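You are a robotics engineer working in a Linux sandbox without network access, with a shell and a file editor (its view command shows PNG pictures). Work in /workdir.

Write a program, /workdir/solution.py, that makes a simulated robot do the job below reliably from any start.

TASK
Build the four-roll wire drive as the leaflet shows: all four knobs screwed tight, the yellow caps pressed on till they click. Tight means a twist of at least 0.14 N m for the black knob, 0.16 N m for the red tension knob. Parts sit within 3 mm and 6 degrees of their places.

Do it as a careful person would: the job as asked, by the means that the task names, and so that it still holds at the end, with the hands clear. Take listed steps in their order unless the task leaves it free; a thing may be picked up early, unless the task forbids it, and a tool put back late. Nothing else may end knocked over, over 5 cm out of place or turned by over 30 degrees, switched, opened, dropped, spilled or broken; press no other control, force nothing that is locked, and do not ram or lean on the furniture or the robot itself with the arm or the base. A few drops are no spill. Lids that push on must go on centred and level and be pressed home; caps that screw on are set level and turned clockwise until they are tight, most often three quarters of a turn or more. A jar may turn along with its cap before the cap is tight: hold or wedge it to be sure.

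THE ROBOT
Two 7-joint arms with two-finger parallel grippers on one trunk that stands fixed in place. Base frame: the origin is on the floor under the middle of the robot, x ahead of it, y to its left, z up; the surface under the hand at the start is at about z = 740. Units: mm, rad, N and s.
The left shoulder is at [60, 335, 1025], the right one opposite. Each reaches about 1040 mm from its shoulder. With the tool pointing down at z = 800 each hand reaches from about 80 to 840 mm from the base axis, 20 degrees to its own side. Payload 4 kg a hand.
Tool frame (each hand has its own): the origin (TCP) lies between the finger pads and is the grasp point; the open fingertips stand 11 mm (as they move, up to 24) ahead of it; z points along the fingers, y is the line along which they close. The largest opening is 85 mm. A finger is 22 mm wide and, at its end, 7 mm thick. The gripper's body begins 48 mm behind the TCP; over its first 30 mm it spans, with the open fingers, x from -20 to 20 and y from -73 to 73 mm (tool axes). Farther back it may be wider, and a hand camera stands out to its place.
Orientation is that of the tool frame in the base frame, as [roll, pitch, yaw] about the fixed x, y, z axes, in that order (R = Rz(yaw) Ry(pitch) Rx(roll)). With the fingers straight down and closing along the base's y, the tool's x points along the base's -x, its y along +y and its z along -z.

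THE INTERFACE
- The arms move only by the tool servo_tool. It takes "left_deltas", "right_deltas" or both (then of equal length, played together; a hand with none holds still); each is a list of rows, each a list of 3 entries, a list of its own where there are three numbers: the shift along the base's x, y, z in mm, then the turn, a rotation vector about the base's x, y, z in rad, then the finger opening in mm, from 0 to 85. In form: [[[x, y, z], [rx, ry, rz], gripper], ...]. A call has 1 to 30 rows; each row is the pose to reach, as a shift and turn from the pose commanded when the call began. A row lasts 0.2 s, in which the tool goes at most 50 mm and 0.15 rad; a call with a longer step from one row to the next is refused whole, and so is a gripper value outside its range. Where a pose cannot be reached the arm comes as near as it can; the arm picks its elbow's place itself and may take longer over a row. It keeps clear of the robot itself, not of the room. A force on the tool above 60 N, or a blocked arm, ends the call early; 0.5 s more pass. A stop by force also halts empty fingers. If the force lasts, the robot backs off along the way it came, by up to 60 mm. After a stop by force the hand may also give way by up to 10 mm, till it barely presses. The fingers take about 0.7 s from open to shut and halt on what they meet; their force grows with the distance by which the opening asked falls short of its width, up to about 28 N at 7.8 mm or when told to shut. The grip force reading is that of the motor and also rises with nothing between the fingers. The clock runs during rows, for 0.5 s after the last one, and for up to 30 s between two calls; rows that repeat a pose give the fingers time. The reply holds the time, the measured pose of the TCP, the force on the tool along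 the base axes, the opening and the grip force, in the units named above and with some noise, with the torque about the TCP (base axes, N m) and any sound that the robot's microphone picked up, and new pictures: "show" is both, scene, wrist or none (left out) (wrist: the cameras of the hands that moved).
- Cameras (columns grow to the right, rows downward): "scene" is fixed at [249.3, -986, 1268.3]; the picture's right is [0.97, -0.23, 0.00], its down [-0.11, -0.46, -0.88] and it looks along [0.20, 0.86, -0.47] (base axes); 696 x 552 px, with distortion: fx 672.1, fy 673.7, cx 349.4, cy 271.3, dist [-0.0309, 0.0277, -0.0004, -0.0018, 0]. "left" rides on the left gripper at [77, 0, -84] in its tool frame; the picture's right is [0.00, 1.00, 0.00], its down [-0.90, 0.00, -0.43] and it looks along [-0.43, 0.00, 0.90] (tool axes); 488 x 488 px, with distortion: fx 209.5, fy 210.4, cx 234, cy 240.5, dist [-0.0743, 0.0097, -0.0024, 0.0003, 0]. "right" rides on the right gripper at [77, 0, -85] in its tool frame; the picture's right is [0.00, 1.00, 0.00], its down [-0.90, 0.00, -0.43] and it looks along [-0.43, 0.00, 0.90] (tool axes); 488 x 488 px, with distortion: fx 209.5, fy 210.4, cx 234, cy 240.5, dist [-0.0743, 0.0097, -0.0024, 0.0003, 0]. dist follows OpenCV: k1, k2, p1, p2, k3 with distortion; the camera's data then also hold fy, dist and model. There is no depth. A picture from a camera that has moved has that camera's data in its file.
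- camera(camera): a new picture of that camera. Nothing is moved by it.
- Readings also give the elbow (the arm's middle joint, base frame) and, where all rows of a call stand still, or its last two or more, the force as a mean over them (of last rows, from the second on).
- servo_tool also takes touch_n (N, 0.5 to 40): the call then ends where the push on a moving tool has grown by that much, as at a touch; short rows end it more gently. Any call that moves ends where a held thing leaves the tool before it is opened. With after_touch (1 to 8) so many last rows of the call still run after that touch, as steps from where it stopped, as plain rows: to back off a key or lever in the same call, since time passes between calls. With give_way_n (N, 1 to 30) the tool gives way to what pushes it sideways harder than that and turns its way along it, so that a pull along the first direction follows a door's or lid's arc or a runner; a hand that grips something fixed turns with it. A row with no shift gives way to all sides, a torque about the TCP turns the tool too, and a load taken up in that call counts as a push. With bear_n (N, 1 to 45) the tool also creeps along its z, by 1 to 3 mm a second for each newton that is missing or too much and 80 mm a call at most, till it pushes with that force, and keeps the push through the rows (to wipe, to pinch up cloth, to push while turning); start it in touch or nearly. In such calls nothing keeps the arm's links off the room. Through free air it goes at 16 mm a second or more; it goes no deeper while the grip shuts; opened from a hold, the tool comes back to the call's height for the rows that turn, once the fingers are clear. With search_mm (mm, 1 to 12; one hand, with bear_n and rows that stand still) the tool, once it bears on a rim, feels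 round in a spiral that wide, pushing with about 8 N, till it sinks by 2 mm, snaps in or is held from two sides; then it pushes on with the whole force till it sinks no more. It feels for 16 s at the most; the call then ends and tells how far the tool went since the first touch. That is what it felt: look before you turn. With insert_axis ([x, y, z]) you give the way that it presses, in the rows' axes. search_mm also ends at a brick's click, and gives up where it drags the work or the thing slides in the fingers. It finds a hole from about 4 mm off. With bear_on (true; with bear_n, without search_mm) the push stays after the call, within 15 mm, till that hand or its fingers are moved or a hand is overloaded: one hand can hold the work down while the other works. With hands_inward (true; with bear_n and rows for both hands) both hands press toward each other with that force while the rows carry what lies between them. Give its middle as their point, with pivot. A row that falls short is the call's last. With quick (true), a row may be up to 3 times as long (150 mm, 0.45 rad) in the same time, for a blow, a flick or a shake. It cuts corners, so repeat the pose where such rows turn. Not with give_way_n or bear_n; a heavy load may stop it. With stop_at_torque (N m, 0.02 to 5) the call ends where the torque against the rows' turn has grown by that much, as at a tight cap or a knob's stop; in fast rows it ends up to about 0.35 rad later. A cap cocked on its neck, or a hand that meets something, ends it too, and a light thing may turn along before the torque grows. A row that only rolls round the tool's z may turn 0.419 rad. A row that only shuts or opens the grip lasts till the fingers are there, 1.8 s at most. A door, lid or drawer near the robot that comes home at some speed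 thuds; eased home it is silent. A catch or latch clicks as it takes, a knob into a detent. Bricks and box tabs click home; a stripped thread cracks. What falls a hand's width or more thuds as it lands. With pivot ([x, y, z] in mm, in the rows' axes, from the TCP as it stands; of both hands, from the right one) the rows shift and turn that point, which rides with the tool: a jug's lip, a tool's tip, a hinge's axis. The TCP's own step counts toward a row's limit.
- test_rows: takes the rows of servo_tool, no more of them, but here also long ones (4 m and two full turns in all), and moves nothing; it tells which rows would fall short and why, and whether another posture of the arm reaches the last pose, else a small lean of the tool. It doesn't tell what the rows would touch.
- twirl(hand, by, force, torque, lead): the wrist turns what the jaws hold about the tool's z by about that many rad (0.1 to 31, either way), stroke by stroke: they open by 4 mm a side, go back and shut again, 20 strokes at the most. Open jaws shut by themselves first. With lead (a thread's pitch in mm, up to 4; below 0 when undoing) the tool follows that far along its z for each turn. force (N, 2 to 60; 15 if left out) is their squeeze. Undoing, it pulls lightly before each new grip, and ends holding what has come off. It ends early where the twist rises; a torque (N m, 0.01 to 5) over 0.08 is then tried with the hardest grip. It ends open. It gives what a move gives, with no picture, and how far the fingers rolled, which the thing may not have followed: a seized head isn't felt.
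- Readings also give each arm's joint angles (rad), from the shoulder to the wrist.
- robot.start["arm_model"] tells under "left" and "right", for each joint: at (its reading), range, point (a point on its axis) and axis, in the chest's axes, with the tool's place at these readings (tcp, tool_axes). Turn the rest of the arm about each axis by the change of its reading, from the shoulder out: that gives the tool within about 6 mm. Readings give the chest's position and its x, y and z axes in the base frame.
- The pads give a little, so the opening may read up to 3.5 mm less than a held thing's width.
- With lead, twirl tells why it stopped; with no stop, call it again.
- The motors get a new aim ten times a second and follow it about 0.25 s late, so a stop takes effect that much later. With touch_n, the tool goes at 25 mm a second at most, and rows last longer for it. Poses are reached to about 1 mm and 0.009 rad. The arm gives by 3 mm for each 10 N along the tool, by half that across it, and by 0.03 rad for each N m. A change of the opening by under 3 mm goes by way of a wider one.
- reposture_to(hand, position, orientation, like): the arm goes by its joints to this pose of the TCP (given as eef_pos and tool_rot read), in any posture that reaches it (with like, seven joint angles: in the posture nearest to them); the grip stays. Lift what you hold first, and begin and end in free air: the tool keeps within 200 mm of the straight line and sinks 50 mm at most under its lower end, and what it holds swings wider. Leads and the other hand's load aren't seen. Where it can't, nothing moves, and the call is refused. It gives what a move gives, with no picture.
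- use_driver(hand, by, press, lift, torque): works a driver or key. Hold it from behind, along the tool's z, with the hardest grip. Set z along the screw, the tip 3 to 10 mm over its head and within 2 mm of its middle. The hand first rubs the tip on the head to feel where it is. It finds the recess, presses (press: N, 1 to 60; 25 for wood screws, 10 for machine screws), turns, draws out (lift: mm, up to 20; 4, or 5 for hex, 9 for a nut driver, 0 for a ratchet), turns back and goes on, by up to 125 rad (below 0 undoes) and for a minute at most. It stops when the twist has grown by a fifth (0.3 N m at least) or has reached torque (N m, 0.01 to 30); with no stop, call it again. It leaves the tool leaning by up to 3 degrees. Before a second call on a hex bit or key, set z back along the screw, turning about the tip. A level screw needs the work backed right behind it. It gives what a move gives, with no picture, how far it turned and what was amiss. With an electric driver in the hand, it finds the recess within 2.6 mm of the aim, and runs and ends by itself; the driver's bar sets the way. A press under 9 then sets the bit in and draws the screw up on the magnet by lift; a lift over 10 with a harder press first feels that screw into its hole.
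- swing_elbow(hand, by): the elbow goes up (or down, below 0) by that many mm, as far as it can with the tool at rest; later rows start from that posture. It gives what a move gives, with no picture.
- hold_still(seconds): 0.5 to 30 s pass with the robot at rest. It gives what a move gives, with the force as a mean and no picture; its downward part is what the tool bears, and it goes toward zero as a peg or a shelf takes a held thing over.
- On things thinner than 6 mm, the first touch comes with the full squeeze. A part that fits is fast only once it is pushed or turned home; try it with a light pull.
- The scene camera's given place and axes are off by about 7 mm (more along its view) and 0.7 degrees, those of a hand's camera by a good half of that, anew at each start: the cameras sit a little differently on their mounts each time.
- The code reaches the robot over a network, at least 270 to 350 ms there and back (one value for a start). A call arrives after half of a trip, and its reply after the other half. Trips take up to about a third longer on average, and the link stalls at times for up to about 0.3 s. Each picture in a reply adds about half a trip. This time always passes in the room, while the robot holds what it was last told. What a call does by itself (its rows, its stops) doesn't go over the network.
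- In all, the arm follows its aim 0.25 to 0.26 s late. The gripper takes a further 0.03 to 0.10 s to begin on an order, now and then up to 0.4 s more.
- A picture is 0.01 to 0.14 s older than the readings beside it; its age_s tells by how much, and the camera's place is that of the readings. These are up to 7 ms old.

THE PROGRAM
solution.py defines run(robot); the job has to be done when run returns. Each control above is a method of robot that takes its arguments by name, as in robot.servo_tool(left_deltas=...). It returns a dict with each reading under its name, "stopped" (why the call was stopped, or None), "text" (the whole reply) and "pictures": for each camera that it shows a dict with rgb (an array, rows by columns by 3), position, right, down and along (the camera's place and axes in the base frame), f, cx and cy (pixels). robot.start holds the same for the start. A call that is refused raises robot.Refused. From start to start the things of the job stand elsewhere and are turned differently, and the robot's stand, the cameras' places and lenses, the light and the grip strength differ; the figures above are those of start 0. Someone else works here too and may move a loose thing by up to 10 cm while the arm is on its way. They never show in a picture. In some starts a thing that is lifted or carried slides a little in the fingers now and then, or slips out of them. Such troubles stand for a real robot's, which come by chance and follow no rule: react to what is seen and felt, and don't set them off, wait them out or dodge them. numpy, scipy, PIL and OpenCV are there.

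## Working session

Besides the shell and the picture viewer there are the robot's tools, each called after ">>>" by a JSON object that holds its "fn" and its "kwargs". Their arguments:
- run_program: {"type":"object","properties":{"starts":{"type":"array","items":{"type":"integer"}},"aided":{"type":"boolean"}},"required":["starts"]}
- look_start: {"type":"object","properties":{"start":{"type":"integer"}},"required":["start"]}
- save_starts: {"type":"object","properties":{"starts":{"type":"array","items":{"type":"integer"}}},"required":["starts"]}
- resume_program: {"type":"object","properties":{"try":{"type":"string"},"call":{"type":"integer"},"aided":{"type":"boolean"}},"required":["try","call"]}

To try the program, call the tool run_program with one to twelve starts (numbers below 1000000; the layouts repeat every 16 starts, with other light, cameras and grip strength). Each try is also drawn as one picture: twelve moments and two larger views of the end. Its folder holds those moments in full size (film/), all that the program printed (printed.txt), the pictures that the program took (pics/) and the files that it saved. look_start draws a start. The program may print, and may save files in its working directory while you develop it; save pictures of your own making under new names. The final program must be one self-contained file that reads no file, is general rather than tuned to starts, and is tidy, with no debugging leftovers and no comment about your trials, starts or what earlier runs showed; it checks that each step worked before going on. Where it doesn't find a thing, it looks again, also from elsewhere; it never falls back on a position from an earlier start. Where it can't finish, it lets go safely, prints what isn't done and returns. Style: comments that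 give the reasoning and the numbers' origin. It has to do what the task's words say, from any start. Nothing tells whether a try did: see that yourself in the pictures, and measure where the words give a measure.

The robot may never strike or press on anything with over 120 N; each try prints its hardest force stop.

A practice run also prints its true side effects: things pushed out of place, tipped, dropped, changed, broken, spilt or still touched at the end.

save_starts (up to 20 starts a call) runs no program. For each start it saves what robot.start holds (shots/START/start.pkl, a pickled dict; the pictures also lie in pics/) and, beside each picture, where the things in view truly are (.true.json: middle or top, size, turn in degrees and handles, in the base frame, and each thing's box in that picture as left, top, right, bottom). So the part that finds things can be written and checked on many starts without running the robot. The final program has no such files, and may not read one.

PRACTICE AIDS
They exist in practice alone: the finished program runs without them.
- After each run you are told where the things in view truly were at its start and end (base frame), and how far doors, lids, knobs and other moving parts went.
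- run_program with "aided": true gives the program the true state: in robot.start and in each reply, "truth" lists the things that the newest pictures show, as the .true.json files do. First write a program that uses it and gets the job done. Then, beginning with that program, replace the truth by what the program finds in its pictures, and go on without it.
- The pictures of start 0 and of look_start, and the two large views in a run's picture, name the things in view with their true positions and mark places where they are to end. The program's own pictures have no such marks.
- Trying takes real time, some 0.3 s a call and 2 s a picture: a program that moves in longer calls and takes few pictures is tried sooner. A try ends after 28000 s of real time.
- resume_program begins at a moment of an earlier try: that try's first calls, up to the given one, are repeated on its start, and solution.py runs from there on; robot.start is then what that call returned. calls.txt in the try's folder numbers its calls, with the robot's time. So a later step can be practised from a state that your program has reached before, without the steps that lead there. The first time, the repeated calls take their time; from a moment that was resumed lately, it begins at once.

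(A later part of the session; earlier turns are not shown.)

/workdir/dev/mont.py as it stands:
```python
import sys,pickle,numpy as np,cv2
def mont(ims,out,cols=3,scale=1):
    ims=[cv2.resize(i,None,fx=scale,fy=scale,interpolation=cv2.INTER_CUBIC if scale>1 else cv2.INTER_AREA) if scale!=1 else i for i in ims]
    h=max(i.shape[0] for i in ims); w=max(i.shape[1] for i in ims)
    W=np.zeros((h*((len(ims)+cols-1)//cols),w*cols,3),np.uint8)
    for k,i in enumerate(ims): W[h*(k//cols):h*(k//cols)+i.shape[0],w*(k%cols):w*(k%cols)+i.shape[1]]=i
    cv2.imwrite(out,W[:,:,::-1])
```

```bash
cd /workdir; cat dev/src/60_bench.py dev/hook.py dev/ex6.py dev/off.py dev/t_det.py
```

```text
# ---------------------------------------------------------------- the bench

CELL = 2    # of the maps, which lie in the plate's frame
GRID = np.stack(np.meshgrid(np.arange(-320, 440, CELL), np.arange(-640, 680, CELL),
                            indexing="ij"), -1)
PLATE_BODY = block(PLATE_SIZE[0] + 4, PLATE_SIZE[1] + 4, -BOARD_DROP, 0, "blue", spacing=200)
LEAFLET_SLOPE = 1.75    # two pictures show it leaning back by 30 degrees
LEAFLET_HEIGHT = 290
CLUTTER_HEIGHT = 80     # taken for all else that is larger than a part
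RESTS = [turn(axis * QUARTER) for axis in (0 * EX, EX, EY, 2 * EX)]     # ways to lie


def find_plate(views):
    """The plate's rough pose from its blue top, or None if no view shows all of it."""
    z = BENCH_Z + BENCH_DROP
    found = []
    for view in views:
        r, g, b = cv2.split(cv2.GaussianBlur(np.float32(view.picture["rgb"]), (0, 0), 1) + 4)
        blue = largest((b > 1.28 * r) & (b > 1.05 * g) & (b > 50) & (view.clear > 0))
        if blue.any():
            pixels = np.argwhere(blue)[:, ::-1]
            middle, size, yaw = bounding_box(view.on_level(pixels, z)[:, :2])
            found.append((norm(size[::-1] - PLATE_SIZE), middle, wrap(yaw + QUARTER, np.pi)))
    misfit, middle, yaw = min(found, key=first, default=(np.inf, 0, 0))
    return pose_of((*middle, z), turn(EZ * yaw)) if misfit < 25 else None


def bounding_box(points):
    """Middle, (length, width) and direction of the smallest rectangle round the points."""
    middle, size, degrees = cv2.minAreaRect(np.float32(points))
    return np.array(middle), np.sort(size)[::-1], np.radians(degrees) + QUARTER * (size[0] < size[1])


def largest(mask):
    """The largest connected piece of a mask."""
    labels, _ = ndimage.label(mask)
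    return labels == 1 + np.bincount(labels.ravel(), minlength=2)[1:].argmax()


def spanned(mask):
    """The upright rectangle that a mask fills, gaps and stray cells aside."""
    lines = []
    for axis in (1, 0):
        counts = mask.sum(axis)
        lines.append(largest(counts > 0.15 * counts.max()))
    return np.outer(*lines)


def cells(points):
    index = np.round((np.asarray(points)[..., :2] - GRID[0, 0]) / CELL).astype(int)
    return tuple(np.moveaxis(np.clip(index, 0, np.array(GRID.shape[:2]) - 1), -1, 0))


class Bench:
    """The plate's pose, maps of the heights round it, and the parts."""

    def __init__(self, plate, views):
        self.plate, self.to_plate = plate, inverse(plate)
        self.screens = [(PLATE_BODY, plate)]
        self.loose, self.fitted = [], []
        looks, seen = self.from_above(views)
        bare = looks["bench"] > 0.5
        self.board = spanned(looks["wood"] > 0.5)
        on_plate = np.all(np.abs(GRID) <= np.array(PLATE_SIZE) / 2, -1)
        self.ground = np.select([on_plate, self.board], [0.0, -BOARD_DROP], -BENCH_DROP)
        self.fixed = self.ground.copy()
        self.stamp(self.fixed, PLATE, plate)
        top = ndimage.binary_erosion(spanned(bare), iterations=2)
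        self.add_obstacles(top & seen & ~bare & ~self.board)
        self.open = top & ~ndimage.binary_dilation(on_plate | (self.fixed > self.ground))

    def from_above(self, views):
        """Maps of each surface just over the board, and of where they are known.

        Every part on the board or on the bench cuts that level, so all views
        agree on its foot there, while its top smears out. Steep views count most.
        """
        local = np.dstack([GRID, np.full(GRID.shape[:2], 2 - BOARD_DROP)])
        points = apply(self.plate, local)
        total, weights = 0, 1e-6
        for view in views:
            pixels = view.project(points)
            steep = unit(view.eye - points)[..., 2]
            seen = view.sees(pixels) & (steep > 0.55)
            seen[seen] = PLATE_BODY.entry(apply(self.to_plate, view.eye), local[seen]) > 1
            weight = np.float32(seen * steep ** 4)
            total = total + weight * [sample(layer, pixels) for layer in view.layers]
            weights = weights + weight
        return dict(zip(SURFACES, total / (255 * weights))), weights > 0.4

    def add_obstacles(self, covered):
        """Enters all that is wider than a part; the largest such thing is the leaflet."""
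        wide = ndimage.maximum_filter(ndimage.minimum_filter(covered, 60 // CELL), 60 // CELL)
        whole = ndimage.binary_propagation(wide, mask=ndimage.binary_opening(covered, iterations=3))
        leaflet = largest(whole)
        if not leaflet.any():
            return
        clutter = ndimage.binary_propagation(whole & ~leaflet, mask=ndimage.binary_opening(covered))
        self.fixed[clutter] = CLUTTER_HEIGHT - BENCH_DROP
        # Medians find the line of its foot even where a part lies against it.
        columns = np.flatnonzero(leaflet.any(0))
        x, y = GRID[leaflet.argmax(0)[columns], columns].T
        apart = len(columns) // 4
        slope = np.median((x[apart:] - x[:-apart]) / (y[apart:] - y[:-apart]))
        behind = (GRID @ (1, -slope) - np.median(x - slope * y)) / np.hypot(1, slope)
        sideways = GRID @ unit((slope, 1))
        foot = sideways[leaflet & (behind > 4) & (behind < 20)]
        under = (sideways > foot.min() - 10) & (sideways < foot.max() + 10)
        sheet = np.minimum(2 - BOARD_DROP + LEAFLET_SLOPE * behind, LEAFLET_HEIGHT - BENCH_DROP)
        self.fixed[under] = np.maximum(self.fixed, sheet)[under]
        self.foot = slope, np.median(x - slope * y), foot.min(), foot.max()

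    def stamp(self, heights, solids, pose):
        """Raises a map to the top of a shape."""
        for solid in solids:
            corners = apply(self.to_plate @ pose, solid.corners)
            outline = cv2.convexHull(np.int32(np.transpose(cells(corners)[::-1])))
            left, top, width, height = cv2.boundingRect(outline)
            window = heights[top:top + height, left:left + width]
            inside = cv2.fillConvexPoly(np.zeros(window.shape, np.uint8), outline - (left, top), 1) > 0
            window[inside] = np.maximum(window[inside], corners[:, 2].max())

    def patches(self, views):
        """The feet of the things that lie about, each as its cells and their mean looks."""
        looks, seen = self.from_above(views)
        covered = ndimage.binary_fill_holes((looks["bench"] < 0.35) & seen & self.open) & self.open
        labels, count = ndimage.label(ndimage.binary_opening(covered))
        masks = (labels == label for label in range(1, count + 1))
        return [(GRID[mask], {surface: look[mask].mean() for surface, look in looks.items()})
                for mask in masks if mask.sum() * CELL ** 2 > 50]

    def backdrop(self, view, pixels):
        """Which pixels look at the open bench, and not at the floor, the plate or the leaflet."""
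        hits = view.on_level(pixels, self.plate[2, 3] - BENCH_DROP)
        return self.open[cells(apply(self.to_plate, hits))]

    def best_views(self, views, point, count):
        """The nearest views that show a point."""
        def shows(view):
            near = point + lattice((-8, 8), (-8, 8), (0,))
            hidden = PLATE_BODY.entry(apply(self.to_plate, view.eye), apply(self.to_plate, near)) < 1
            return view.sees(view.project(near)).all() and not hidden.any()
        return sorted(filter(shows, views), key=lambda view: norm(view.eye - point))[:count]

    def rests(self, kind, pose):
        """The ways to lie at about this pose: flat on each level there, or leaning on the edge."""
        pose = self.to_plate @ pose
        middle, up = apply(pose, kind.middle), pose[2, :3]
        flat = swing(pose[:3, :3] @ (up * (np.abs(up) == np.abs(up).max())), EZ) @ pose[:3, :3]

        def lying(rot):
            pose = pose_of(middle - rot @ kind.middle, rot)
            points = apply(pose, kind.points)
            under = self.ground[cells(points)]
            return pose, under, points[:, 2]

        pose, under, heights = lying(flat)
        levels = np.unique(under)
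        found = [moved(pose, EZ * (level - heights.min())) for level in levels
                 if np.mean(under == level) > 0.3 and np.mean(under > level) < 0.15]
        if len(levels) > 1:
            edges = GRID[self.board]
            beyond = np.r_[middle[:2] - edges.max(0), edges.min(0) - middle[:2]]
            hinge = (EY, -EX, -EY, EX)[beyond.argmax()]
            for tilt in np.arange(0.02, 1.0, 0.01):     # tip it over the edge till it touches down
                pose, under, heights = lying(turn(hinge * tilt) @ flat)
                gaps = heights - under
                if under[gaps.argmin()] == levels[0]:
                    found.append(moved(pose, -EZ * gaps.min()))
                    break
        return [self.plate @ pose for pose in found]

    def guesses(self, kind, patch):
        """The different ways in which a part of this kind could cover a patch."""
        middle, size, yaw = bounding_box(patch)
        probes = lattice(*[(-1, 0, 1)] * 3).T
        shape = kind.solids[:1] if kind.two_sided else kind.solids
        tried = []
        for rest, eighth in itertools.product(RESTS, range(8)):
            rot = turn(EZ * eighth * np.pi / 4) @ rest
            extent = np.ptp(kind.points @ rot.T, axis=0)[:2]
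            sides = np.ptp(kind.points @ rest.T, axis=0)[:2]
            if np.any(np.abs(extent - size) > 11 + 0.2 * extent):      # shadows add to a patch
                continue
            if eighth % 2 and sides.max() > 1.3 * sides.min():  # the patch shows its direction
                continue
            pose = pose_of(-rot @ kind.middle, rot)
            form = [(apply(pose, solid.corners) @ probes).max(0) for solid in shape]
            if not any(np.allclose(form, other, atol=0.9) for other in tried):
                tried.append(form)
                yield self.plate @ pose_of((*middle, 0), turn(EZ * yaw)) @ pose

    def settle(self, kind, pose, views, reaches, roam=0):
        """The matches of the ways to rest near a pose, which may be roam mm off."""
        matches = []
        steps = np.arange(-roam, roam + 1, 2)
        for rest in self.rests(kind, pose):
            if roam:
                rest = slide(kind.solids, rest, views, lattice(steps, steps, (0,)), self.screens)
            up = rest[:3, np.abs(rest[2, :3]).argmax()]
            rest = fit(kind.solids, rest, views, (8, 8, 0, 0, 0, 0.4), reaches,
                       swing(EZ, up * np.sign(up[2])), self.screens)
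            matches.append(judge(kind, rest, views, self.screens, self.backdrop))
        return matches

    def identify(self, patch, looks, views, kinds):
        """The part that explains a patch best, or None."""
        views = self.best_views(views, apply(self.plate, (*patch.mean(0), 10 - BOARD_DROP)), 4)
        kinds = [kind for kind in kinds if max(looks[solid.colour] for solid in kind.solids[:2]
                                               if solid.colour not in ("hole", "pin")) > 0.35]
        rivals = [match for kind in kinds for pose in self.guesses(kind, patch)
                  for match in self.settle(kind, pose, views, (3,), roam=12)]
        self.n = len(rivals)
        for count in (6, 3):
            rivals = [match for rival in sorted(rivals)[-count:]
                      for match in self.settle(rival.kind, rival.pose, views, (3, 2))]
        self.rivals = sorted(rivals)[::-1]
        best = max(rivals, default=None)
        return Part(best.kind, best.pose, views) if best and best.good else None




# ======================= development harness (not part of the solution)
import pickle as _pk, time as _time, traceback as _tb
_LOG = open('log.txt', 'w')
def log(*a):
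    print(*a, file=_LOG, flush=True)
class _Proxy:
    def __init__(s, robot):
        s._r = robot; s.start = robot.start; s.Refused = robot.Refused; s._n = 0; s._t0 = _time.time()
        s._f = open('replies.pkl', 'wb'); s._known = set(robot.start); s._save('start', {}, robot.start)
    def _save(s, name, kw, r):
        q = dict(r)
        q['pictures'] = {c: {k: v for k, v in p.items() if k != 'rgb'} | {'png': cv2.imencode('.png', p['rgb'], [cv2.IMWRITE_PNG_COMPRESSION, 1])[1]} for c, p in (r.get('pictures') or {}).items()}
        _pk.dump((name, kw, q), s._f); s._f.flush()
    def __getattr__(s, name):
        f = getattr(s._r, name)
        def call(**kw):
            try: r = f(**kw)
            except s.Refused as e:
                log('REFUSED', name, e); raise
            s._n += 1; s._save(name, kw, r); s.last = r if 'clock' in r else getattr(s, 'last', None)
            opts = {k: (len(v) if k.endswith('deltas') else v) for k, v in kw.items()}
            if 'left_eef_pos' not in r:
                log(' ', s._n, name, opts, r['text'][:300].replace('\n', ' | ')); return r
            extra = [l for l in r['text'].split('\n') if l.split(':')[0] not in s._known and 'allow a turn' not in l and 'mean force' not in l]
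            for h in ('left', 'right'):
                if h + '_deltas' in kw or kw.get('hand') == h:
                    o = {k: v for k, v in opts.items() if not k.endswith('deltas') and k != 'hand'}
                    log(' ', s._n, f"{r['clock']}s/{_time.time()-s._t0:.0f}", h[0].upper(), opts.get(h + '_deltas', name), o or '', r[h + '_eef_pos'], 'F', r.get(h + '_mean force', r[h + '_ft_force']), 'Tz', r[h + '_wrist_torque'][2], 'g', r[h + '_finger_gap'], r[h + '_finger_force'], 'j', [round(j, 1) for j in r[h + '_joint angles'][2:]], extra or '')
            return r
        return call
_run = run
def run(robot):
    global PROXY
    PROXY = _Proxy(robot)
    try: _run(PROXY)
    except Exception:
        log(_tb.format_exc()); print(_tb.format_exc()[-600:])
    log('cpu', _time.process_time(), 'real', _time.time() - PROXY._t0)
def rough_plate(views):
    z = BENCH_Z + BENCH_DROP
    points = []
    for view in views:
        r, g, b = cv2.split(cv2.GaussianBlur(np.float32(view.picture["rgb"]), (0, 0), 1) + 4)
        labels, count = ndimage.label((b > 1.28 * r) & (b > 1.05 * g) & (b > 50) & (view.clear > 0))
        sizes = np.bincount(labels.ravel())[1:]
        if count and sizes.max() > 500:
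            P = view.on_level(np.argwhere(labels == 1 + sizes.argmax())[:, ::-1], z)
            points.append(P); log('rect', cv2.minAreaRect(np.float32(P[:, :2])))
    rects = [cv2.minAreaRect(np.float32(P[:, :2])) for P in points]
    return np.r_[min(rects, key=lambda r: abs(max(r[1]) - 250))[0], z]

def run(robot):
    hands = [Hand(robot, n) for n in ('left', 'right')]
    c = rough_plate([h.view for h in hands])
    # eye (x, y, z) from plate, heading, lean for the left hand
    for eye, heading, lean in (((-120, 190, 200), -2.6, (0, -0.35, 0)), ((0, 130, 190), -1.57, (-0.5, 0, 0)),
                               ((-70, 150, 260), 0, (0, 0, 0)), ((140, 150, 260), 0, (0, 0, 0)),
                               ((140, 380, 260), 0, (0, 0, 0)), ((-70, 380, 260), 0, (0, 0, 0)), ((-200, 120, 260), -2.5, (0, 0, 0))):
        goals = []
        for h in hands:
            s = h.side
            R = tool_axes(heading * s, np.array(lean) * (s, 1, s))
            goals.append(pose_of(c + np.array(eye) * (1, s, 1) - R @ CAMERA[:3, 3], R))
        look_together(hands, goals)
        for h, g in zip(hands, goals):
            log('   err', (h.view.tool - g)[:3, 3].round(1), rotvec_of(h.view.tool[:3, :3] @ g[:3, :3].T).round(3), 'bias', h.bias.round(1), rotvec_of(h.view.tool[:3, :3] @ h.pose[:3, :3].T).round(3))
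import glob,pickle,sys,time,types,os
os.chdir('/workdir/dev')
exec(compile(''.join(open(f).read() for f in sorted(glob.glob('src/*.py'))),'SOL','exec'))
open('SOL','w').write(''.join(open(f).read() for f in sorted(glob.glob('src/*.py'))))
from mont import mont
np.set_printoptions(suppress=True,precision=2,linewidth=200)
def replies(run):
    out=[]
    with open(f'../runs/{run}/replies.pkl','rb') as f:
        while True:
            try: n,kw,r=pickle.load(f)
            except (EOFError,pickle.UnpicklingError): return out
            for p in r['pictures'].values(): p['rgb']=cv2.imdecode(p.pop('png'),1)
            out.append((n,kw,r))
def load(run):
    R=replies(run); robot=types.SimpleNamespace(start=R[0][2])
    hands=[Hand(robot,n) for n in ('left','right')]; views=[h.view for h in hands]; truth={}
    for v in views: v.call=0
    for i,(n,kw,r) in enumerate(R):
        for t in r.get('truth',[]): truth[(t['name'],tuple(t['centre']))]=t
        for h in hands:
            if i and h.name in r['pictures']:
                h.take(r,h.aim); h.view.call=i; h.view.truth=r.get('truth'); views.append(h.view)
    return hands,views,list(truth.values())
def draw(v,items,sc=3,at=None,half=40):
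    im=cv2.resize(v.picture['rgb'],None,fx=sc,fy=sc,interpolation=cv2.INTER_CUBIC)
    for solids,T in items:
        for u in (Edges(solids,T,v).pixels+.5)*sc-.5: im[int(round(u[1])):int(round(u[1]))+2,int(round(u[0])):int(round(u[0]))+2]=(0,255,0)
    if at is not None:
        u=np.clip(v.project(np.array([at]))[0].astype(int),half,488-half); im=im[(u[1]-half)*sc:(u[1]+half)*sc,(u[0]-half)*sc:(u[0]+half)*sc]
    return im.copy()
from off import *
ims0,M=pickle.load(open('mos.pkl','rb')); maps=[]; crops=[]; out={}
for s in map(int,sys.argv[1:]):
    hands,views,truth=load(f'007_start{s}'); P,m=M[s]; P=moved(P,EZ*0.4)
    for h,(a,b) in zip(hands,m): h.mount,h.gain=a,b
    t=time.time(); B=Bench(P,views[2:]); t1=time.time(); pt=B.patches(views[2:]); t2=time.time()
    g=GRID[B.board]; o=GRID[B.open]
    print('==',s,'board',g.min(0),g.max(0),'open',o.min(0),o.max(0),'foot',np.array(B.foot),len(pt),'patches')
    im=cv2.applyColorMap(np.uint8(np.clip((B.fixed+70)*2,0,255)),cv2.COLORMAP_JET); im[~B.open]//=2
    parts=[]; errs=[]
    for p,c in pt:
        im[cells(p)]=255
        part=B.identify(p,c,views,KINDS)
        if part is None: print('  none',p.mean(0),len(p),[(r.kind.name,round(r.merit),r.colour.round(2),r.edges.round(2)) for r in B.rivals[:1]]); continue
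        parts.append(part); b=B.rivals[0]
        tr=min(truth,key=lambda t:norm(t['centre']-part.middle)); e=part.middle-tr['centre']
        other=next((r for r in B.rivals if r.kind is not part.kind or (angle_between(r.pose[:3,2],part.pose[:3,2])>.7) or (part.kind.name=='pressure arm' and r.pose[:3,0]@part.pose[:3,0]<0)),None)
        ey=np.degrees(wrap(np.arctan2(part.pose[1,0],part.pose[0,0])-np.radians(tr['yaw']),2*np.pi/(part.kind.sides if part.kind.name!='pressure arm' else 1))) if part.kind.sides else 0
        known=norm(e)<20; tl=np.degrees(tilt_of(part.pose))
        bad=known and (norm(e)>1.6 or abs(ey)>4 or abs(tl-tr['tilt'])>3 or tr['name'].split()[-1]!=part.kind.name.split()[-1] or tr['name'][:5]!=part.kind.name[:5]) or b.colour<0.7 or b.edges<0.5 or (other and other.merit>0.95*b.merit) or (not known and tl>0.1)
        if known: errs.append(e)
        if bad:
            print(f"  {part.kind.name:20s}",part.middle.round(),(tr['name'],e.round(1),'tilt',tr['tilt'],'dyaw',round(ey)) if known else '-','tilt %.0f'%tl,'sc %.0f %.2f %.2f'%(b.merit,b.colour,b.edges),'next',other and (other.kind.name,round(other.merit),round(np.degrees(tilt_of(other.pose)))),B.n,len(part.views))
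            crops+=[draw(v,[(part.kind.solids,part.pose)],3,part.middle,30) for v in (part.views*3)[:3]]
    print('  counts',[sum(p.kind is k for p in parts)-len(k.seats) for k in KINDS],'err',np.mean(errs,0),np.std(errs,0),'t %.1f %.1f %.1f'%(t1-t,t2-t1,time.time()-t2))
    maps.append(im); out[s]=[(KINDS.index(p.kind),p.pose) for p in parts]
mont(maps,'../pics/a.png',3,0.7); mont(crops[:90],f'../pics/b{sys.argv[1]}.png',9); pickle.dump(out,open(f'parts{sys.argv[1]}.pkl','wb'))
```

```bash
cd /workdir; cat dev/lib0.py dev/ex5.py; cat dev/t_cal.py dev/t_mos.py; ls runs/006_start0 runs/006_start0/film runs/005_start0
```

```text
import numpy as np, cv2, pickle, time
from scipy.spatial.transform import Rotation as Rot
def unit(v):
    v=np.asarray(v,float); return v/np.linalg.norm(v)
def down(yaw=0.0):
    return Rot.from_euler('z',yaw).as_matrix()@np.diag([-1.,1,-1])
def frame(z,x):
    z=unit(z); x=np.asarray(x,float); x=unit(x-z*(x@z)); return np.column_stack([x,np.cross(z,x),z])
class Bot:
    def __init__(s,robot):
        s.r=robot; s.last=robot.start; s.grip={'left':85,'right':85}; s.log=[]
    def pose(s,h):
        return np.array(s.last[h+'_eef_pos'],float),Rot.from_euler('xyz',s.last[h+'_tool_rot']).as_matrix()
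    def rows(s,h,rows,**k):
        s.last=s.r.servo_tool(**{h+'_deltas':rows},**k)
        pass
        return s.last
    def move(s,h,p=None,R=None,g=None,v=40,w=0.13,hold=0,**k):
        p0,R0=s.pose(h)
        if g is not None: s.grip[h]=g
        d=np.zeros(3) if p is None else np.asarray(p,float)-p0
        rv=np.zeros(3) if R is None else Rot.from_matrix(R@R0.T).as_rotvec()
        n=int(max(1,np.ceil(np.linalg.norm(d)/v),np.ceil(np.linalg.norm(rv)/w)))
        rows=[[(d*i/n).tolist(),(rv*i/n).tolist(),s.grip[h]] for i in range(1,n+1)]
        rows+=[rows[-1]]*hold
        return s.rows(h,rows,**k)
    def shot(s,c,tag=''):
        r=s.r.camera(camera=c)
        p=dict(r['pictures'][c]); p['tag']=tag; p['cam']=c
        p['reply']={k:v for k,v in r.items() if k!='pictures'}
        p['last']={k:v for k,v in s.last.items() if k!='pictures'}
        s.log.append(p); return p
    def save(s):
        pickle.dump(s.log,open('shots.pkl','wb'))
def K(p): return np.array([[p['f'],0,p['cx']],[0,p.get('fy',p['f']),p['cy']],[0,0,1.]])
def axes(p): return np.column_stack([p['right'],p['down'],p['along']])
def rays(p,uv):
    n=cv2.undistortPoints(np.asarray(uv,float).reshape(-1,1,2),K(p),np.asarray(p['dist'],float)).reshape(-1,2)
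    return np.c_[n,np.ones(len(n))]@axes(p).T
def onplane(p,uv,z):
    d=rays(p,uv); return p['position']+d*((z-p['position'][2])/d[:,2])[:,None]
def proj(p,X):
    X=np.asarray(X,float).reshape(-1,3); c=(X-p['position'])@axes(p)
    return cv2.projectPoints(c,np.zeros(3),np.zeros(3),K(p),np.asarray(p['dist'],float))[0].reshape(-1,2)
def tri(obs):
    A=np.zeros((3,3)); b=np.zeros(3)
    for p,uv in obs:
        d=unit(rays(p,uv)[0]); M=np.eye(3)-np.outer(d,d); A+=M; b+=M@p['position']
    return np.linalg.solve(A,b)
def tilt(yaw,pitch=0,roll=0): return Rot.from_euler('ZYX',[yaw,-pitch,roll]).as_matrix()@down(0)
def tip(g): return 11+np.sqrt(57.5**2-(g/2-5.5)**2)-44
def run(robot):
    b=Bot(robot); t0=time.time(); out=open('log.txt','w'); log=[]
    known=set(k for k in robot.start)
    def rep(h,tag,goal=None):
        r=b.last; q,Q=b.pose(h)
        extra=[l for l in r['text'].split('\n') if l.split(':')[0] not in known and 'mean force' not in l]
        print(r['clock'],round(time.time()-t0),h[0],tag,q.round(1) if goal is None else ('err',(q-goal).round(1).tolist()),'F',r[h+'_ft_force'],'T',r[h+'_wrist_torque'],'g',r[h+'_finger_gap'],r[h+'_finger_force'],extra or '','yaw',r[h+'_tool_rot'][2],'j',r[h+'_joint angles'][2::4],file=out,flush=True)
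        if r.get('pictures'): r['tag']=tag; log.append(r)
    def mv(h,p=None,R=None,g=None,tag='mv',**k):
        b.move(h,p,R,g,**k)
        if tag!='mv' or b.last['stopped'] or 'reach' in b.last['text']: rep(h,tag,None if p is None else np.array(p,float))
    def fine(h,p,R,**k):
        mv(h,p,R,tag='f0',hold=1); mv(h,p,R,tag='f1',hold=1,**k)
    O=np.array([485,-60,800.])
    def pick(h,xy,z,w,yaw,clear,tag):
        R=tilt(yaw); zz=z+clear+tip(w)
        mv(h,[*xy,905],R,min(85,w+14)); mv(h,[*xy,zz+50],R,show='wrist',tag='pre '+tag)
        mv(h,[*xy,zz],R,v=15,tag='down'); mv(h,g=0,tag='shut'); mv(h,[*xy,905],R)
        return clear+tip(w)
    def over(h,xy,yaw,off,z,tag):
        R=tilt(yaw); mv(h,O+[*xy,105],R); fine(h,O+[*xy,z+off],R,show='wrist'); log[-1]['tag']='held '+tag; return R
    def release(h,w,tag):
        mv(h,g=w+7,tag='open'); p,R=b.pose(h); mv(h,[p[0],p[1],905],R,tag='placed '+tag,show='wrist')
    def park(h):
        sg=1 if h=='left' else -1
        mv(h,[400,sg*400-50,950],tilt(sg*1.57))
    H=np.pi/2
    park('right'); h='left'
    print(robot.test_rows(left_deltas=[[[0,0,-200],[0,0,1.5],85],[[400,0,-200],[0,0,3],85],[[0,0,-200],[0,0,6],85],[[0,-600,-100],[0,0,3],85]]),file=out)
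    print(robot.test_rows(left_deltas=[[[0,0,-200],[0,0,1.5],85]]),file=out)
    black=abs(robot.start['pictures']['scene']['position'][0]-249.3)<0.05
    def seat(R,G,tag):
        mv(h,G-[0,0,2],R,v=4,touch_n=10,tag='insert'); b.rows(h,[[[0,0,0],[0,0,0],0]]*3,bear_n=10,search_mm=4); rep(h,'search',G)
    if black:
        off=pick(h,(589,196),750,51,H,3,'gear'); R=over(h,(-10.35+3,45),H,off,38,'gear'); seat(R,O+[-10.35+3,45,off],'gear'); release(h,51,'gear')
        off=pick(h,(372,-144),750,40,H,3,'roll'); R=over(h,(-10.35,45),H,off,40,'roll'); seat(R,O+[-10.35,45,12+off],'roll'); release(h,40,'roll')
        xy,w,cl,to,z0,zt,tag,tq=((300,206),27,10,(-10.35,45),24,33.5,'knob',0.2)
    else:
        off=pick(h,(560,310),750,19,np.radians(71),3,'arm'); R=over(h,(30.5,58.5),H,off,30,'arm'); seat(R,O+[30.5,58.5,off],'arm'); release(h,17,'arm')
        xy,w,cl,to,z0,zt,tag,tq=((330,72),23,30,(30.5,104),12,23.5,'red',0.22)
    mv(h,R=tilt(3))
    off=pick(h,xy,750,w,4.9,cl,tag); R=over(h,to,4.9,off,zt+6,tag); G=O+[*to,z0+off]
    mv(h,G,R,v=4,touch_n=5,tag='insert'); b.rows(h,[[[0,0,0],[0,0,0],0]]*4,bear_n=8); rep(h,'bear',G)
    b.rows(h,[[[0,0,0],[0,0,-0.41*i],0] for i in range(1,13)],bear_n=6); rep(h,'first',G)
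    b.rows(h,[[[0,0,0],[0,0,0],w+8]]+[[[0,0,0],[0,0,0.41*i],w+8] for i in range(1,13)]); rep(h,'back',G)
    for k in range(10):
        g=w-4.5
        rows=[[[0,0,0],[0,0,0],g]]+[[[0,0,-0.08*i*(k%2)],[0,0,-0.41*i],g] for i in range(1,13)]
        b.rows(h,rows,stop_at_torque=0.1); rep(h,'stroke',G); st=b.last['stopped']
        a=(4.9-(b.last['left_tool_rot'][2]+np.pi)+.3)%(2*np.pi)-.3; n=int(np.ceil(abs(a)/0.41))
        b.rows(h,[[[0,0,0],[0,0,0],w+8]]+[[[0,0,0],[0,0,a*i/n],w+8] for i in range(1,n+1)],**({'quick':True} if k==2 else {})); rep(h,'back',G)
        print([(t['centre'],t['yaw']) for t in b.last.get('truth',[]) if 'knob' in t['name'] and t['centre'][2]>800],file=out)
        if st and k>3: break
    for k in range(2):
        b.rows(h,[[[0,0,0],[0,0,0],0]]+[[[0,0,0],[0,0,-0.04*i],0] for i in range(1,29)],stop_at_torque=0.2); rep(h,'tighten',G)
        b.last=robot.hold_still(seconds=0.5); rep(h,'still',G)
        b.rows(h,[[[0,0,0],[0,0,0],w+8]]); rep(h,'open',G)
    b.last=robot.twirl(hand=h,by=3,force=15,torque=tq,lead=1.25); rep(h,'twirl',G)
    release(h,w,tag)
    pickle.dump(log,open('shots.pkl','wb'))
from off import *
log=lambda *a:None
exec(open('ex6.py').read().split('def run')[0])
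for s in range(12):
    for use in ([0,1,2,3,4,7],[0,1,2,3,4],[0,2,3,4]):
        hands,views,truth=load(f'007_start{s}')
        c=rough_plate(views[:2]); t=time.time()
        vs=[views[2*i+k] for i in use for k in (0,1)]
        P=fit(PLATE[:1],pose_of(c),vs,[20,20,20,0,0,.1],[14,10,7],hands=hands)
        P=fit(PLATE,P,vs,[20,20,20,0,0,.1],[5,3,2,2],hands=hands)
        print(s,P[:3,3],(rotvec_of(P[:3,:3])[2]*1000).round(1),*[np.r_[h.mount[:3,3],rotvec_of(h.mount[:3,:3])*1000].round(1) for h in hands],round(time.time()-t,1))
from off import *
log=lambda *a:None
exec(open('ex6.py').read().split('def run')[0])
ims=[];M=[]
for s in range(12):
    hands,views,truth=load(f'007_start{s}')
    c=rough_plate(views[:2]); vs=views[:10]
    P=fit(PLATE[:1],pose_of(c),vs,[20,20,20,0,0,.1],[14,10,7],hands=hands)
    P=fit(PLATE,P,vs,[20,20,20,0,0,.1],[5,3,2,2],hands=hands)
    spots=apply(P,lattice(np.arange(-170,120,20),np.r_[np.arange(-350,-170,20),np.arange(180,360,20)],[-50]))
    for h in hands:
        px=[v.rgb(u[v.sees(u)]) for v in views[6:] if v.hand is h for u in [v.project(spots)] if v.sees(u).any()]
        h.gain=WOOD/np.median(np.vstack(px),0)
        print(s,h.gain,[(WOOD/np.median(p,0)/h.gain).round(2).tolist() for p in px])
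    X,Y=np.meshgrid(np.arange(-300,400,1.),np.arange(-600,650,1.),indexing='ij')
    G=apply(P,np.stack([X,Y,X*0-49.6],-1)); best=np.full(X.shape,1e9); out=np.zeros(X.shape+(3,),np.uint8)
    for v in views[2:]:
        u=v.project(G); ok=v.sees(u); d=np.linalg.norm(G[...,:2]-v.eye[:2],axis=2); m=ok&(d<best); best[m]=d[m]; out[m]=np.clip(v.rgb(u),0,255)[m]
    ims.append(out); M.append((P,[(h.mount,h.gain) for h in hands]))
pickle.dump((ims,M),open('mos.pkl','wb'))
mont(ims,'../pics/a.png',3,0.5)
runs/005_start0:
calls.txt
film
film.png
log.txt
pics
printed.txt
shots.pkl
solution.py

runs/006_start0:
calls.txt
film
film.png
log.txt
pics
printed.txt
shots.pkl
solution.py

runs/006_start0/film:
00_0s.png
01_13s.png
02_34s.png
03_46s.png
04_59s.png
05_71s.png
06_92s.png
07_102s.png
08_124s.png
09_144s.png
10_172s.png
11_186s.png
```

View /workdir/start0/pics/000_scene.png

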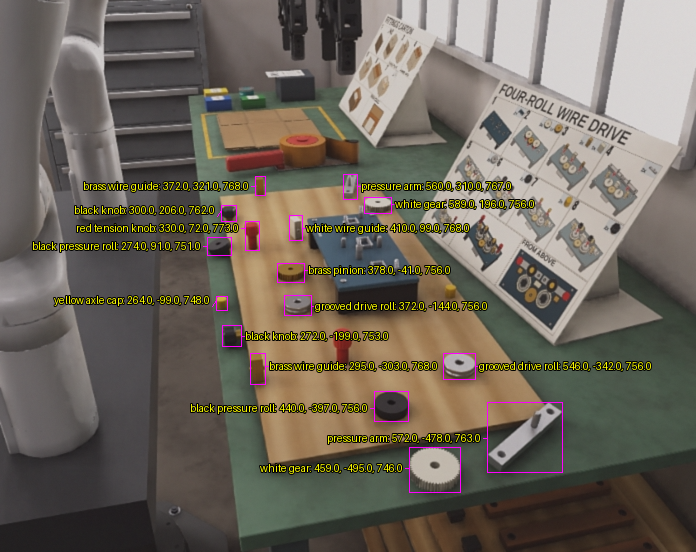

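```bash
cd /workdir; cat dev/ex4.py | tail -40; cut -c1-230 runs/005_start0/log.txt | head -70
```

```text
    O=np.array([485,-60,800.])
    def pick(h,xy,z,w,yaw,clear,tag):
        R=tilt(yaw); zz=z+clear+tip(w)
        mv(h,[*xy,905],R,min(85,w+14)); mv(h,[*xy,zz+50],R,show='wrist',tag='pre '+tag)
        mv(h,[*xy,zz],R,v=15,tag='down'); mv(h,g=0,tag='shut'); mv(h,[*xy,905],R)
        return clear+tip(w)
    def over(h,xy,yaw,off,z,tag):
        R=tilt(yaw); mv(h,O+[*xy,105],R); fine(h,O+[*xy,z+off],R,show='wrist'); log[-1]['tag']='held '+tag; return R
    def release(h,w,tag):
        mv(h,g=w+7,tag='open'); p,R=b.pose(h); mv(h,[p[0],p[1],905],R,tag='placed '+tag,show='wrist')
    def park(h):
        sg=1 if h=='left' else -1
        mv(h,[400,sg*400-50,950],tilt(sg*1.57))
    H=np.pi/2
    park('left'); park('right'); h='right'
    off=pick(h,(459,-495.2),740,51,-H,3,'gear'); R=over(h,(-10.35,-45),-H,off,38,'gear')
    for d in ([.5,0,0],)*3+([-.5,0,0],)*3+([0,.5,0],)*3+([0,-.5,0],)*3:
        b.rows(h,[[d,[0,0,0],0]]*2); rep(h,f'step{d}')
    mv(h,O+[-10.35,-45,off-2],R,v=4,touch_n=8,tag='insert'); b.rows(h,[[[0,0,0],[0,0,0],0]]*2); rep(h,'still'); release(h,51,'gear'); park(h); h='left'
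    off=pick(h,(589,196),750,51,H,3,'gear'); R=over(h,(-10.35,45),H,off,38,'gear')
    mv(h,O+[-10.35,45,off-2],R,v=4,touch_n=8,tag='insert'); release(h,51,'gear')
    off=pick(h,(378,-41),750,41,np.pi-.1,3,'pinion'); R=over(h,(-24,0),H,off,22,'pinion')
    mv(h,O+[-24,0,off-2],R,v=4,touch_n=8,tag='insert'); release(h,41,'pinion')
    off=pick(h,(410,99),750,13,np.radians(102),18,'wguide'); R=over(h,(10.1,0),H,off,16,'wguide')
    mv(h,O+[10.1,0,off-2],R,v=4,touch_n=8,tag='insert'); b.rows(h,[[[0,0,0],[0,0,0],0]]*6,bear_n=12); rep(h,'bear',O+[10.1,0,off]); release(h,13,'wguide')
    off=pick(h,(560,310),750,19,np.radians(71),3,'arm'); R=over(h,(30.5,58.5),H,off,30,'arm')
    mv(h,O+[30.5,58.5,off-2],R,v=4,touch_n=8,tag='insert'); b.rows(h,[[[0,0,0],[0,0,0],0]]*6,bear_n=12); rep(h,'bear',O+[30.5,58.5,off]); release(h,16,'arm')
    off=pick(h,(372,-144),750,40,np.pi-.1,3,'roll'); R=over(h,(-10.35,45),H,off,40,'roll')
    mv(h,O+[-10.35,45,12+off-2],R,v=4,touch_n=8,tag='insert'); release(h,40,'roll'); park(h); h='right'
    off=pick(h,(440.3,-397),750,40,-3.1,3,'proll'); R=over(h,(30.5,45),-3.1,off,40,'proll')
    mv(h,O+[30.5,45,12+off-2],R,v=4,touch_n=8,tag='insert'); release(h,40,'proll')
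    off=pick(h,(264,-99),740,16,-3.1,5,'cap'); R=over(h,(30.5,45),-3.1,off,40,'cap')
    mv(h,O+[30.5,45,24+off-2],R,v=4,touch_n=5,tag='insert'); b.rows(h,[[[0,0,0],[0,0,0],0]]*8,bear_n=25); rep(h,'bear',O+[30.5,45,24+off]); release(h,16,'cap'); park(h); h='left'
    for xy,w,cl,to,z0,zt,tag,tq in (((300,206),27,10,(-10.35,45),24,33.5,'knob',0.2),((330,72),23,30,(30.5,104),12,23.5,'red',0.22)):
        off=pick(h,xy,750,w,H,cl,tag); R=over(h,to,H,off,zt+6,tag); G=O+[*to,z0+off]
        mv(h,G,R,v=4,touch_n=5,tag='insert'); b.rows(h,[[[0,0,0],[0,0,0],0]]*4,bear_n=8); rep(h,'bear',G)
        for i in range(2):
            b.last=robot.twirl(hand=h,by=25,force=15,torque=tq,lead=1.0); rep(h,'twirl',G)
        release(h,w,tag)
    pickle.dump(log,open('shots.pkl','wb'))
10.0 r pre gear ('err', [0.7, -0.1, 1.3]) F [-0.6, 0.3, 0.2] T [0.02, 0.06, -0.03] g 65.2 0.1   
11.8 r down ('err', [-1.0, -0.5, -0.4]) F [-0.8, -0.8, 0.0] T [0.02, 0.0, 0.01] g 65.2 0.1   
13.8 r shut [ 459.  -495.4  764.2] F [-0.2, -0.5, 0.8] T [-0.01, 0.0, -0.01] g 50.0 28.1  ['left_mean force: [0.01, -0.07, -0.17]', 'right_mean force: [0.18, 0.01, 0.16]'] ['left_mean force', 'right_mean force']
20.1 r f0 ('err', [0.4, 1.1, 0.4]) F [0.0, -0.4, -0.4] T [0.03, -0.04, -0.01] g 50.0 27.8   
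21.4 r f1 ('err', [1.1, 0.0, -0.0]) F [-0.5, -0.2, -0.5] T [-0.01, 0.01, 0.0] g 50.0 27.6   
22.9 r step[0.5, 0, 0] [ 475.8 -105.   863.2] F [-0.8, 0.4, -0.7] T [-0.03, 0.01, 0.01] g 50.0 27.4   
24.1 r step[0.5, 0, 0] [ 475.7 -105.1  863.1] F [-0.1, -0.3, 0.3] T [-0.02, 0.01, 0.0] g 50.0 27.6   
25.4 r step[0.5, 0, 0] [ 475.9 -103.9  862.7] F [0.1, -0.2, 0.6] T [0.04, 0.02, 0.01] g 50.0 27.7   
26.8 r step[-0.5, 0, 0] [ 475.2 -103.7  864. ] F [-1.2, -0.1, -0.9] T [0.01, -0.01, -0.02] g 50.0 27.7   
28.0 r step[-0.5, 0, 0] [ 473.7 -103.5  862.5] F [1.1, 0.0, -0.2] T [0.0, -0.01, 0.0] g 50.0 27.5   
29.4 r step[-0.5, 0, 0] [ 472.9 -104.2  863.7] F [-0.4, -0.1, -0.6] T [0.02, -0.04, 0.03] g 50.0 27.8   
30.6 r step[0, 0.5, 0] [ 473.  -104.2  863.7] F [0.2, -0.6, 0.1] T [-0.01, -0.01, 0.0] g 50.0 27.7   
32.0 r step[0, 0.5, 0] [ 474.2 -103.8  863.4] F [0.7, 1.2, 0.2] T [0.03, 0.0, -0.02] g 50.0 27.6   
33.2 r step[0, 0.5, 0] [ 474.2 -103.8  863.6] F [-0.5, -0.4, 0.0] T [-0.03, -0.05, 0.0] g 50.0 27.3   
34.6 r step[0, -0.5, 0] [ 475.2 -103.8  863.4] F [-0.2, 0.8, -0.4] T [0.03, -0.03, -0.01] g 50.0 27.3   
35.9 r step[0, -0.5, 0] [ 475.2 -103.8  863.4] F [0.0, -0.6, 0.4] T [-0.03, -0.02, 0.0] g 50.0 27.6   
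37.3 r step[0, -0.5, 0] [ 474.  -104.6  863.7] F [0.2, 1.1, -1.1] T [0.01, 0.02, -0.01] g 50.0 27.6   
40.4 r insert ('err', [0.4, -0.2, 2.3]) F [-2.0, 0.6, 3.6] T [-0.01, 0.04, -0.02] g 50.0 27.9   
41.8 r still [ 475.  -105.3  824.2] F [-1.2, 0.8, 4.1] T [-0.02, 0.05, 0.01] g 50.0 27.5  ['left_mean force: [0.25, -0.23, -0.15]', 'right_mean force: [-1.45, 0.87, 3.62]'] ['left_mean force', 'right_mean force']
43.5 r open [ 474.9 -105.3  824.2] F [0.4, -0.7, 0.2] T [-0.03, -0.01, 0.0] g 57.9 0.0  ['left_mean force: [-0.28, 0.03, 0.23]', 'right_mean force: [-0.45, -0.04, 0.26]'] ['left_mean force', 'right_mean force']
45.2 r placed gear ('err', [-1.8, -0.2, -1.4]) F [0.7, -0.4, 0.8] T [0.02, -0.04, -0.01] g 57.9 0.0   
51.7 l pre gear ('err', [-1.2, -0.8, 3.1]) F [0.0, -1.0, 0.8] T [0.05, 0.02, -0.03] g 65.4 0.1   
53.5 l down ('err', [-0.7, -1.3, -0.3]) F [0.5, -0.1, 0.5] T [0.01, 0.03, -0.01] g 65.4 0.1   
55.3 l shut [588.4 195.  773.5] F [-0.4, -0.9, 0.0] T [-0.01, -0.01, -0.01] g 50.4 27.8  ['left_mean force: [0.16, -0.06, 0.02]', 'right_mean force: [-0.04, 0.09, 0.03]'] ['left_mean force', 'right_mean force']
60.8 l f0 ('err', [0.5, 1.7, -0.5]) F [0.0, -0.2, -0.5] T [0.01, 0.0, -0.03] g 50.4 27.6   
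62.1 l f1 ('err', [0.4, -1.0, 0.4]) F [-0.4, -0.2, -0.2] T [0.02, 0.02, 0.02] g 50.4 27.6   
65.5 l insert ('err', [-0.5, -0.8, 1.4]) F [-0.9, 0.6, 4.5] T [0.0, 0.07, 0.01] g 50.4 27.9   
67.2 l open [474.  -15.8 823.2] F [-0.6, 0.0, 0.0] T [-0.04, 0.01, 0.0] g 58.5 0.0  ['left_mean force: [-0.27, 0.16, -0.02]', 'right_mean force: [-0.15, 0.02, -0.16]'] ['left_mean force', 'right_mean force']
68.9 l placed gear ('err', [2.0, 0.8, -3.3]) F [0.5, 0.0, -0.2] T [-0.03, -0.02, -0.01] g 58.5 0.1   
73.9 l pre pinion ('err', [1.6, -2.4, 1.5]) F [0.2, 0.4, -0.6] T [0.01, 0.01, -0.01] g 55.6 0.0   
75.8 l down ('err', [-1.2, 0.6, -1.1]) F [-0.4, -0.3, -0.2] T [0.01, -0.01, -0.04] g 55.6 0.2   
77.9 l shut [376.9 -40.6 774.5] F [0.4, -0.2, -0.3] T [-0.03, -0.01, 0.01] g 41.0 28.0  ['left_mean force: [0.03, 0.23, 0.48]', 'right_mean force: [-0.13, -0.01, 0.12]'] ['left_mean force', 'right_mean force']
84.4 l f0 ('err', [-0.6, -0.9, -0.5]) F [-0.6, 0.2, -0.5] T [0.02, -0.01, 0.0] g 41.0 27.5   
85.7 l f1 ('err', [0.6, -0.1, 0.4]) F [-0.9, 0.6, -1.1] T [0.04, -0.01, 0.0] g 41.0 27.4   
88.2 l insert ('err', [0.3, 1.0, 5.8]) F [-1.4, 2.4, 0.7] T [0.03, -0.03, 0.01] g 41.0 27.9 stopped in row 7 (left hand): the force on the tool changed by as much as was asked; the commanded pose now lies on the row's line, as far
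89.7 l open [461.8 -61.1 829.3] F [-0.1, 0.9, -0.6] T [0.01, -0.02, -0.02] g 48.2 0.0  ['left_mean force: [-0.47, 0.57, 0.28]', 'right_mean force: [0.04, 0.16, -0.14]'] ['left_mean force', 'right_mean force']
91.2 l placed pinion ('err', [0.5, 2.7, 2.1]) F [-0.3, -0.6, -0.8] T [-0.02, 0.01, 0.02] g 48.2 0.0   
94.7 l pre wguide ('err', [-0.8, -1.1, -2.0]) F [-0.2, 0.3, -0.4] T [0.0, 0.01, -0.01] g 27.1 0.0   
96.7 l down ('err', [2.5, 2.0, -0.7]) F [1.2, 0.8, 0.6] T [-0.01, 0.01, 0.02] g 27.1 0.1   
98.1 l shut [412.4 101.1 792. ] F [-0.8, 0.3, 0.4] T [0.02, 0.04, 0.02] g 13.4 27.9  ['left_mean force: [0.17, 0.04, 0.15]', 'right_mean force: [0.22, 0.08, 0.26]'] ['left_mean force', 'right_mean force']
103.5 l f0 ('err', [-0.4, 0.1, 1.8]) F [0.7, 0.0, -0.8] T [-0.02, 0.0, 0.0] g 13.4 27.2   
104.8 l f1 ('err', [0.6, 0.1, -0.3]) F [-0.1, 0.2, 0.4] T [0.02, 0.02, 0.03] g 13.4 28.1   
106.8 l insert ('err', [0.2, 0.6, 1.6]) F [-2.3, 3.9, 3.8] T [0.1, 0.07, -0.05] g 13.4 27.9   
108.9 l bear ('err', [0.3, 0.7, -0.6]) F [-2.2, 5.0, 12.7] T [0.09, 0.11, 0.01] g 13.4 27.7  ['left_mean force: [-2.3, 4.63, 10.71]', 'right_mean force: [-0.03, -0.03, -0.06]'] ['left_mean force', 'right_mean force']
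111.1 l open [495.2 -59.3 842.1] F [-0.6, -0.4, 0.5] T [0.0, 0.0, -0.01] g 20.0 0.1  ['left_mean force: [0.11, 0.11, 0.05]', 'right_mean force: [-0.13, 0.36, -0.06]'] ['left_mean force', 'right_mean force']
112.4 l placed wguide ('err', [0.3, 0.2, -7.6]) F [0.0, 0.8, -0.3] T [-0.05, -0.02, 0.02] g 20.0 0.1   
116.8 l pre arm ('err', [0.0, -2.0, -0.6]) F [0.2, -0.3, -0.1] T [0.05, 0.01, 0.03] g 32.9 0.2   
118.6 l down ('err', [-2.7, 1.5, 2.2]) F [-0.5, 0.0, 0.4] T [-0.03, 0.0, 0.02] g 32.9 0.1   
120.0 l shut [557.4 311.8 779.6] F [0.1, 0.4, 0.5] T [-0.04, 0.05, 0.01] g 19.1 28.3  ['left_mean force: [0.0, -0.09, 0.04]', 'right_mean force: [0.2, -0.34, 0.01]'] ['left_mean force', 'right_mean force']
125.9 l f0 ('err', [-1.9, -0.1, 0.2]) F [-0.5, -0.4, 0.2] T [0.0, -0.01, 0.0] g 19.1 27.8   
127.2 l f1 ('err', [0.8, -0.8, -0.4]) F [-0.4, 0.1, -1.3] T [-0.03, 0.0, -0.04] g 19.1 27.9   
129.2 l insert ('err', [1.1, -0.2, 20.9]) F [-0.9, 3.2, 0.8] T [0.04, -0.01, -0.01] g 19.1 28.3 stopped in row 5 (left hand): the force on the tool changed by as much as was asked; the commanded pose now lies on the row's line, as
131.3 l bear ('err', [1.4, 0.2, 16.0]) F [-2.5, 7.2, 10.7] T [0.0, 0.09, -0.1] g 19.1 27.9  ['left_mean force: [-1.73, 6.6, 8.23]', 'right_mean force: [-0.2, 0.15, -0.26]'] ['left_mean force', 'right_mean force']
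133.0 l open [517.   -1.6 843.3] F [0.0, -0.2, 0.1] T [0.01, 0.01, 0.0] g 23.2 0.1  ['left_mean force: [0.06, -0.03, 0.27]', 'right_mean force: [-0.11, 0.09, 0.04]'] ['left_mean force', 'right_mean force']
134.3 l placed arm ('err', [-0.7, -2.3, -5.8]) F [-0.1, 0.1, 0.3] T [0.01, -0.03, 0.01] g 23.2 0.0   
139.3 l pre roll ('err', [-1.8, 0.2, -0.2]) F [0.6, -0.5, 0.2] T [-0.01, -0.02, 0.02] g 54.0 0.0   
141.2 l down ('err', [2.7, -0.1, -0.1]) F [0.4, -0.3, -0.4] T [-0.02, 0.0, 0.02] g 54.0 0.1   
142.7 l shut [ 374.9 -144.1  775.3] F [0.1, -0.2, 0.2] T [-0.05, -0.02, 0.0] g 40.1 27.4  ['left_mean force: [0.1, -0.18, -0.09]', 'right_mean force: [-0.03, 0.01, 0.0]'] ['left_mean force', 'right_mean force']
149.3 l f0 ('err', [-0.2, 0.3, -0.4]) F [0.4, 0.4, -1.3] T [0.02, 0.04, 0.0] g 40.1 28.1   
150.6 l f1 ('err', [-0.2, -0.4, 1.0]) F [-0.5, -0.6, -0.3] T [0.01, 0.03, 0.01] g 40.1 27.3   
153.2 l insert ('err', [-0.2, -0.1, 13.6]) F [-0.2, -1.7, -0.2] T [-0.04, -0.01, -0.03] g 40.1 27.6 stopped in row 7 (left hand): the force on the tool changed by as much as was asked; the commanded pose now lies on the row's line
154.5 l open [474.6 -14.  849.2] F [-0.7, -0.4, 0.5] T [-0.04, -0.01, 0.0] g 47.1 0.0  ['left_mean force: [0.11, -0.47, -0.26]', 'right_mean force: [0.02, 0.15, -0.4]'] ['left_mean force', 'right_mean force']
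155.8 l placed roll ('err', [-0.4, -0.7, -2.5]) F [-0.3, -0.1, -0.4] T [0.02, 0.04, -0.02] g 47.1 0.1   
164.3 r pre proll ('err', [-0.3, 1.9, -1.3]) F [-0.1, -0.3, 0.4] T [0.02, 0.0, -0.02] g 54.0 0.1   
166.2 r down ('err', [-1.3, -1.0, 0.4]) F [-0.1, -0.4, 0.1] T [0.0, -0.04, -0.01] g 54.0 0.2   
168.2 r shut [ 438.9 -397.6  776.1] F [-0.5, 0.5, 0.7] T [-0.01, 0.03, 0.01] g 39.1 27.2  ['left_mean force: [0.08, -0.21, -0.05]', 'right_mean force: [-0.07, 0.09, -0.03]'] ['left_mean force', 'right_mean force']
174.3 r f0 ('err', [2.2, 2.0, -0.6]) F [0.0, 1.0, -1.6] T [0.0, 0.0, -0.02] g 39.1 27.6   
175.6 r f1 ('err', [-0.3, 0.3, -1.3]) F [-0.3, 0.2, -1.3] T [0.04, 0.0, -0.04] g 39.1 28.2   
178.4 r insert ('err', [-0.4, 0.8, 2.3]) F [-3.5, -3.0, 4.4] T [-0.04, 0.05, 0.01] g 39.1 27.6   
180.1 r open [515.1 -14.1 838. ] F [0.7, 0.7, -0.5] T [0.0, 0.0, 0.0] g 47.1 0.0  ['left_mean force: [-0.08, 0.08, -0.09]', 'right_mean force: [-0.36, -0.09, 0.15]'] ['left_mean force', 'right_mean force']
```

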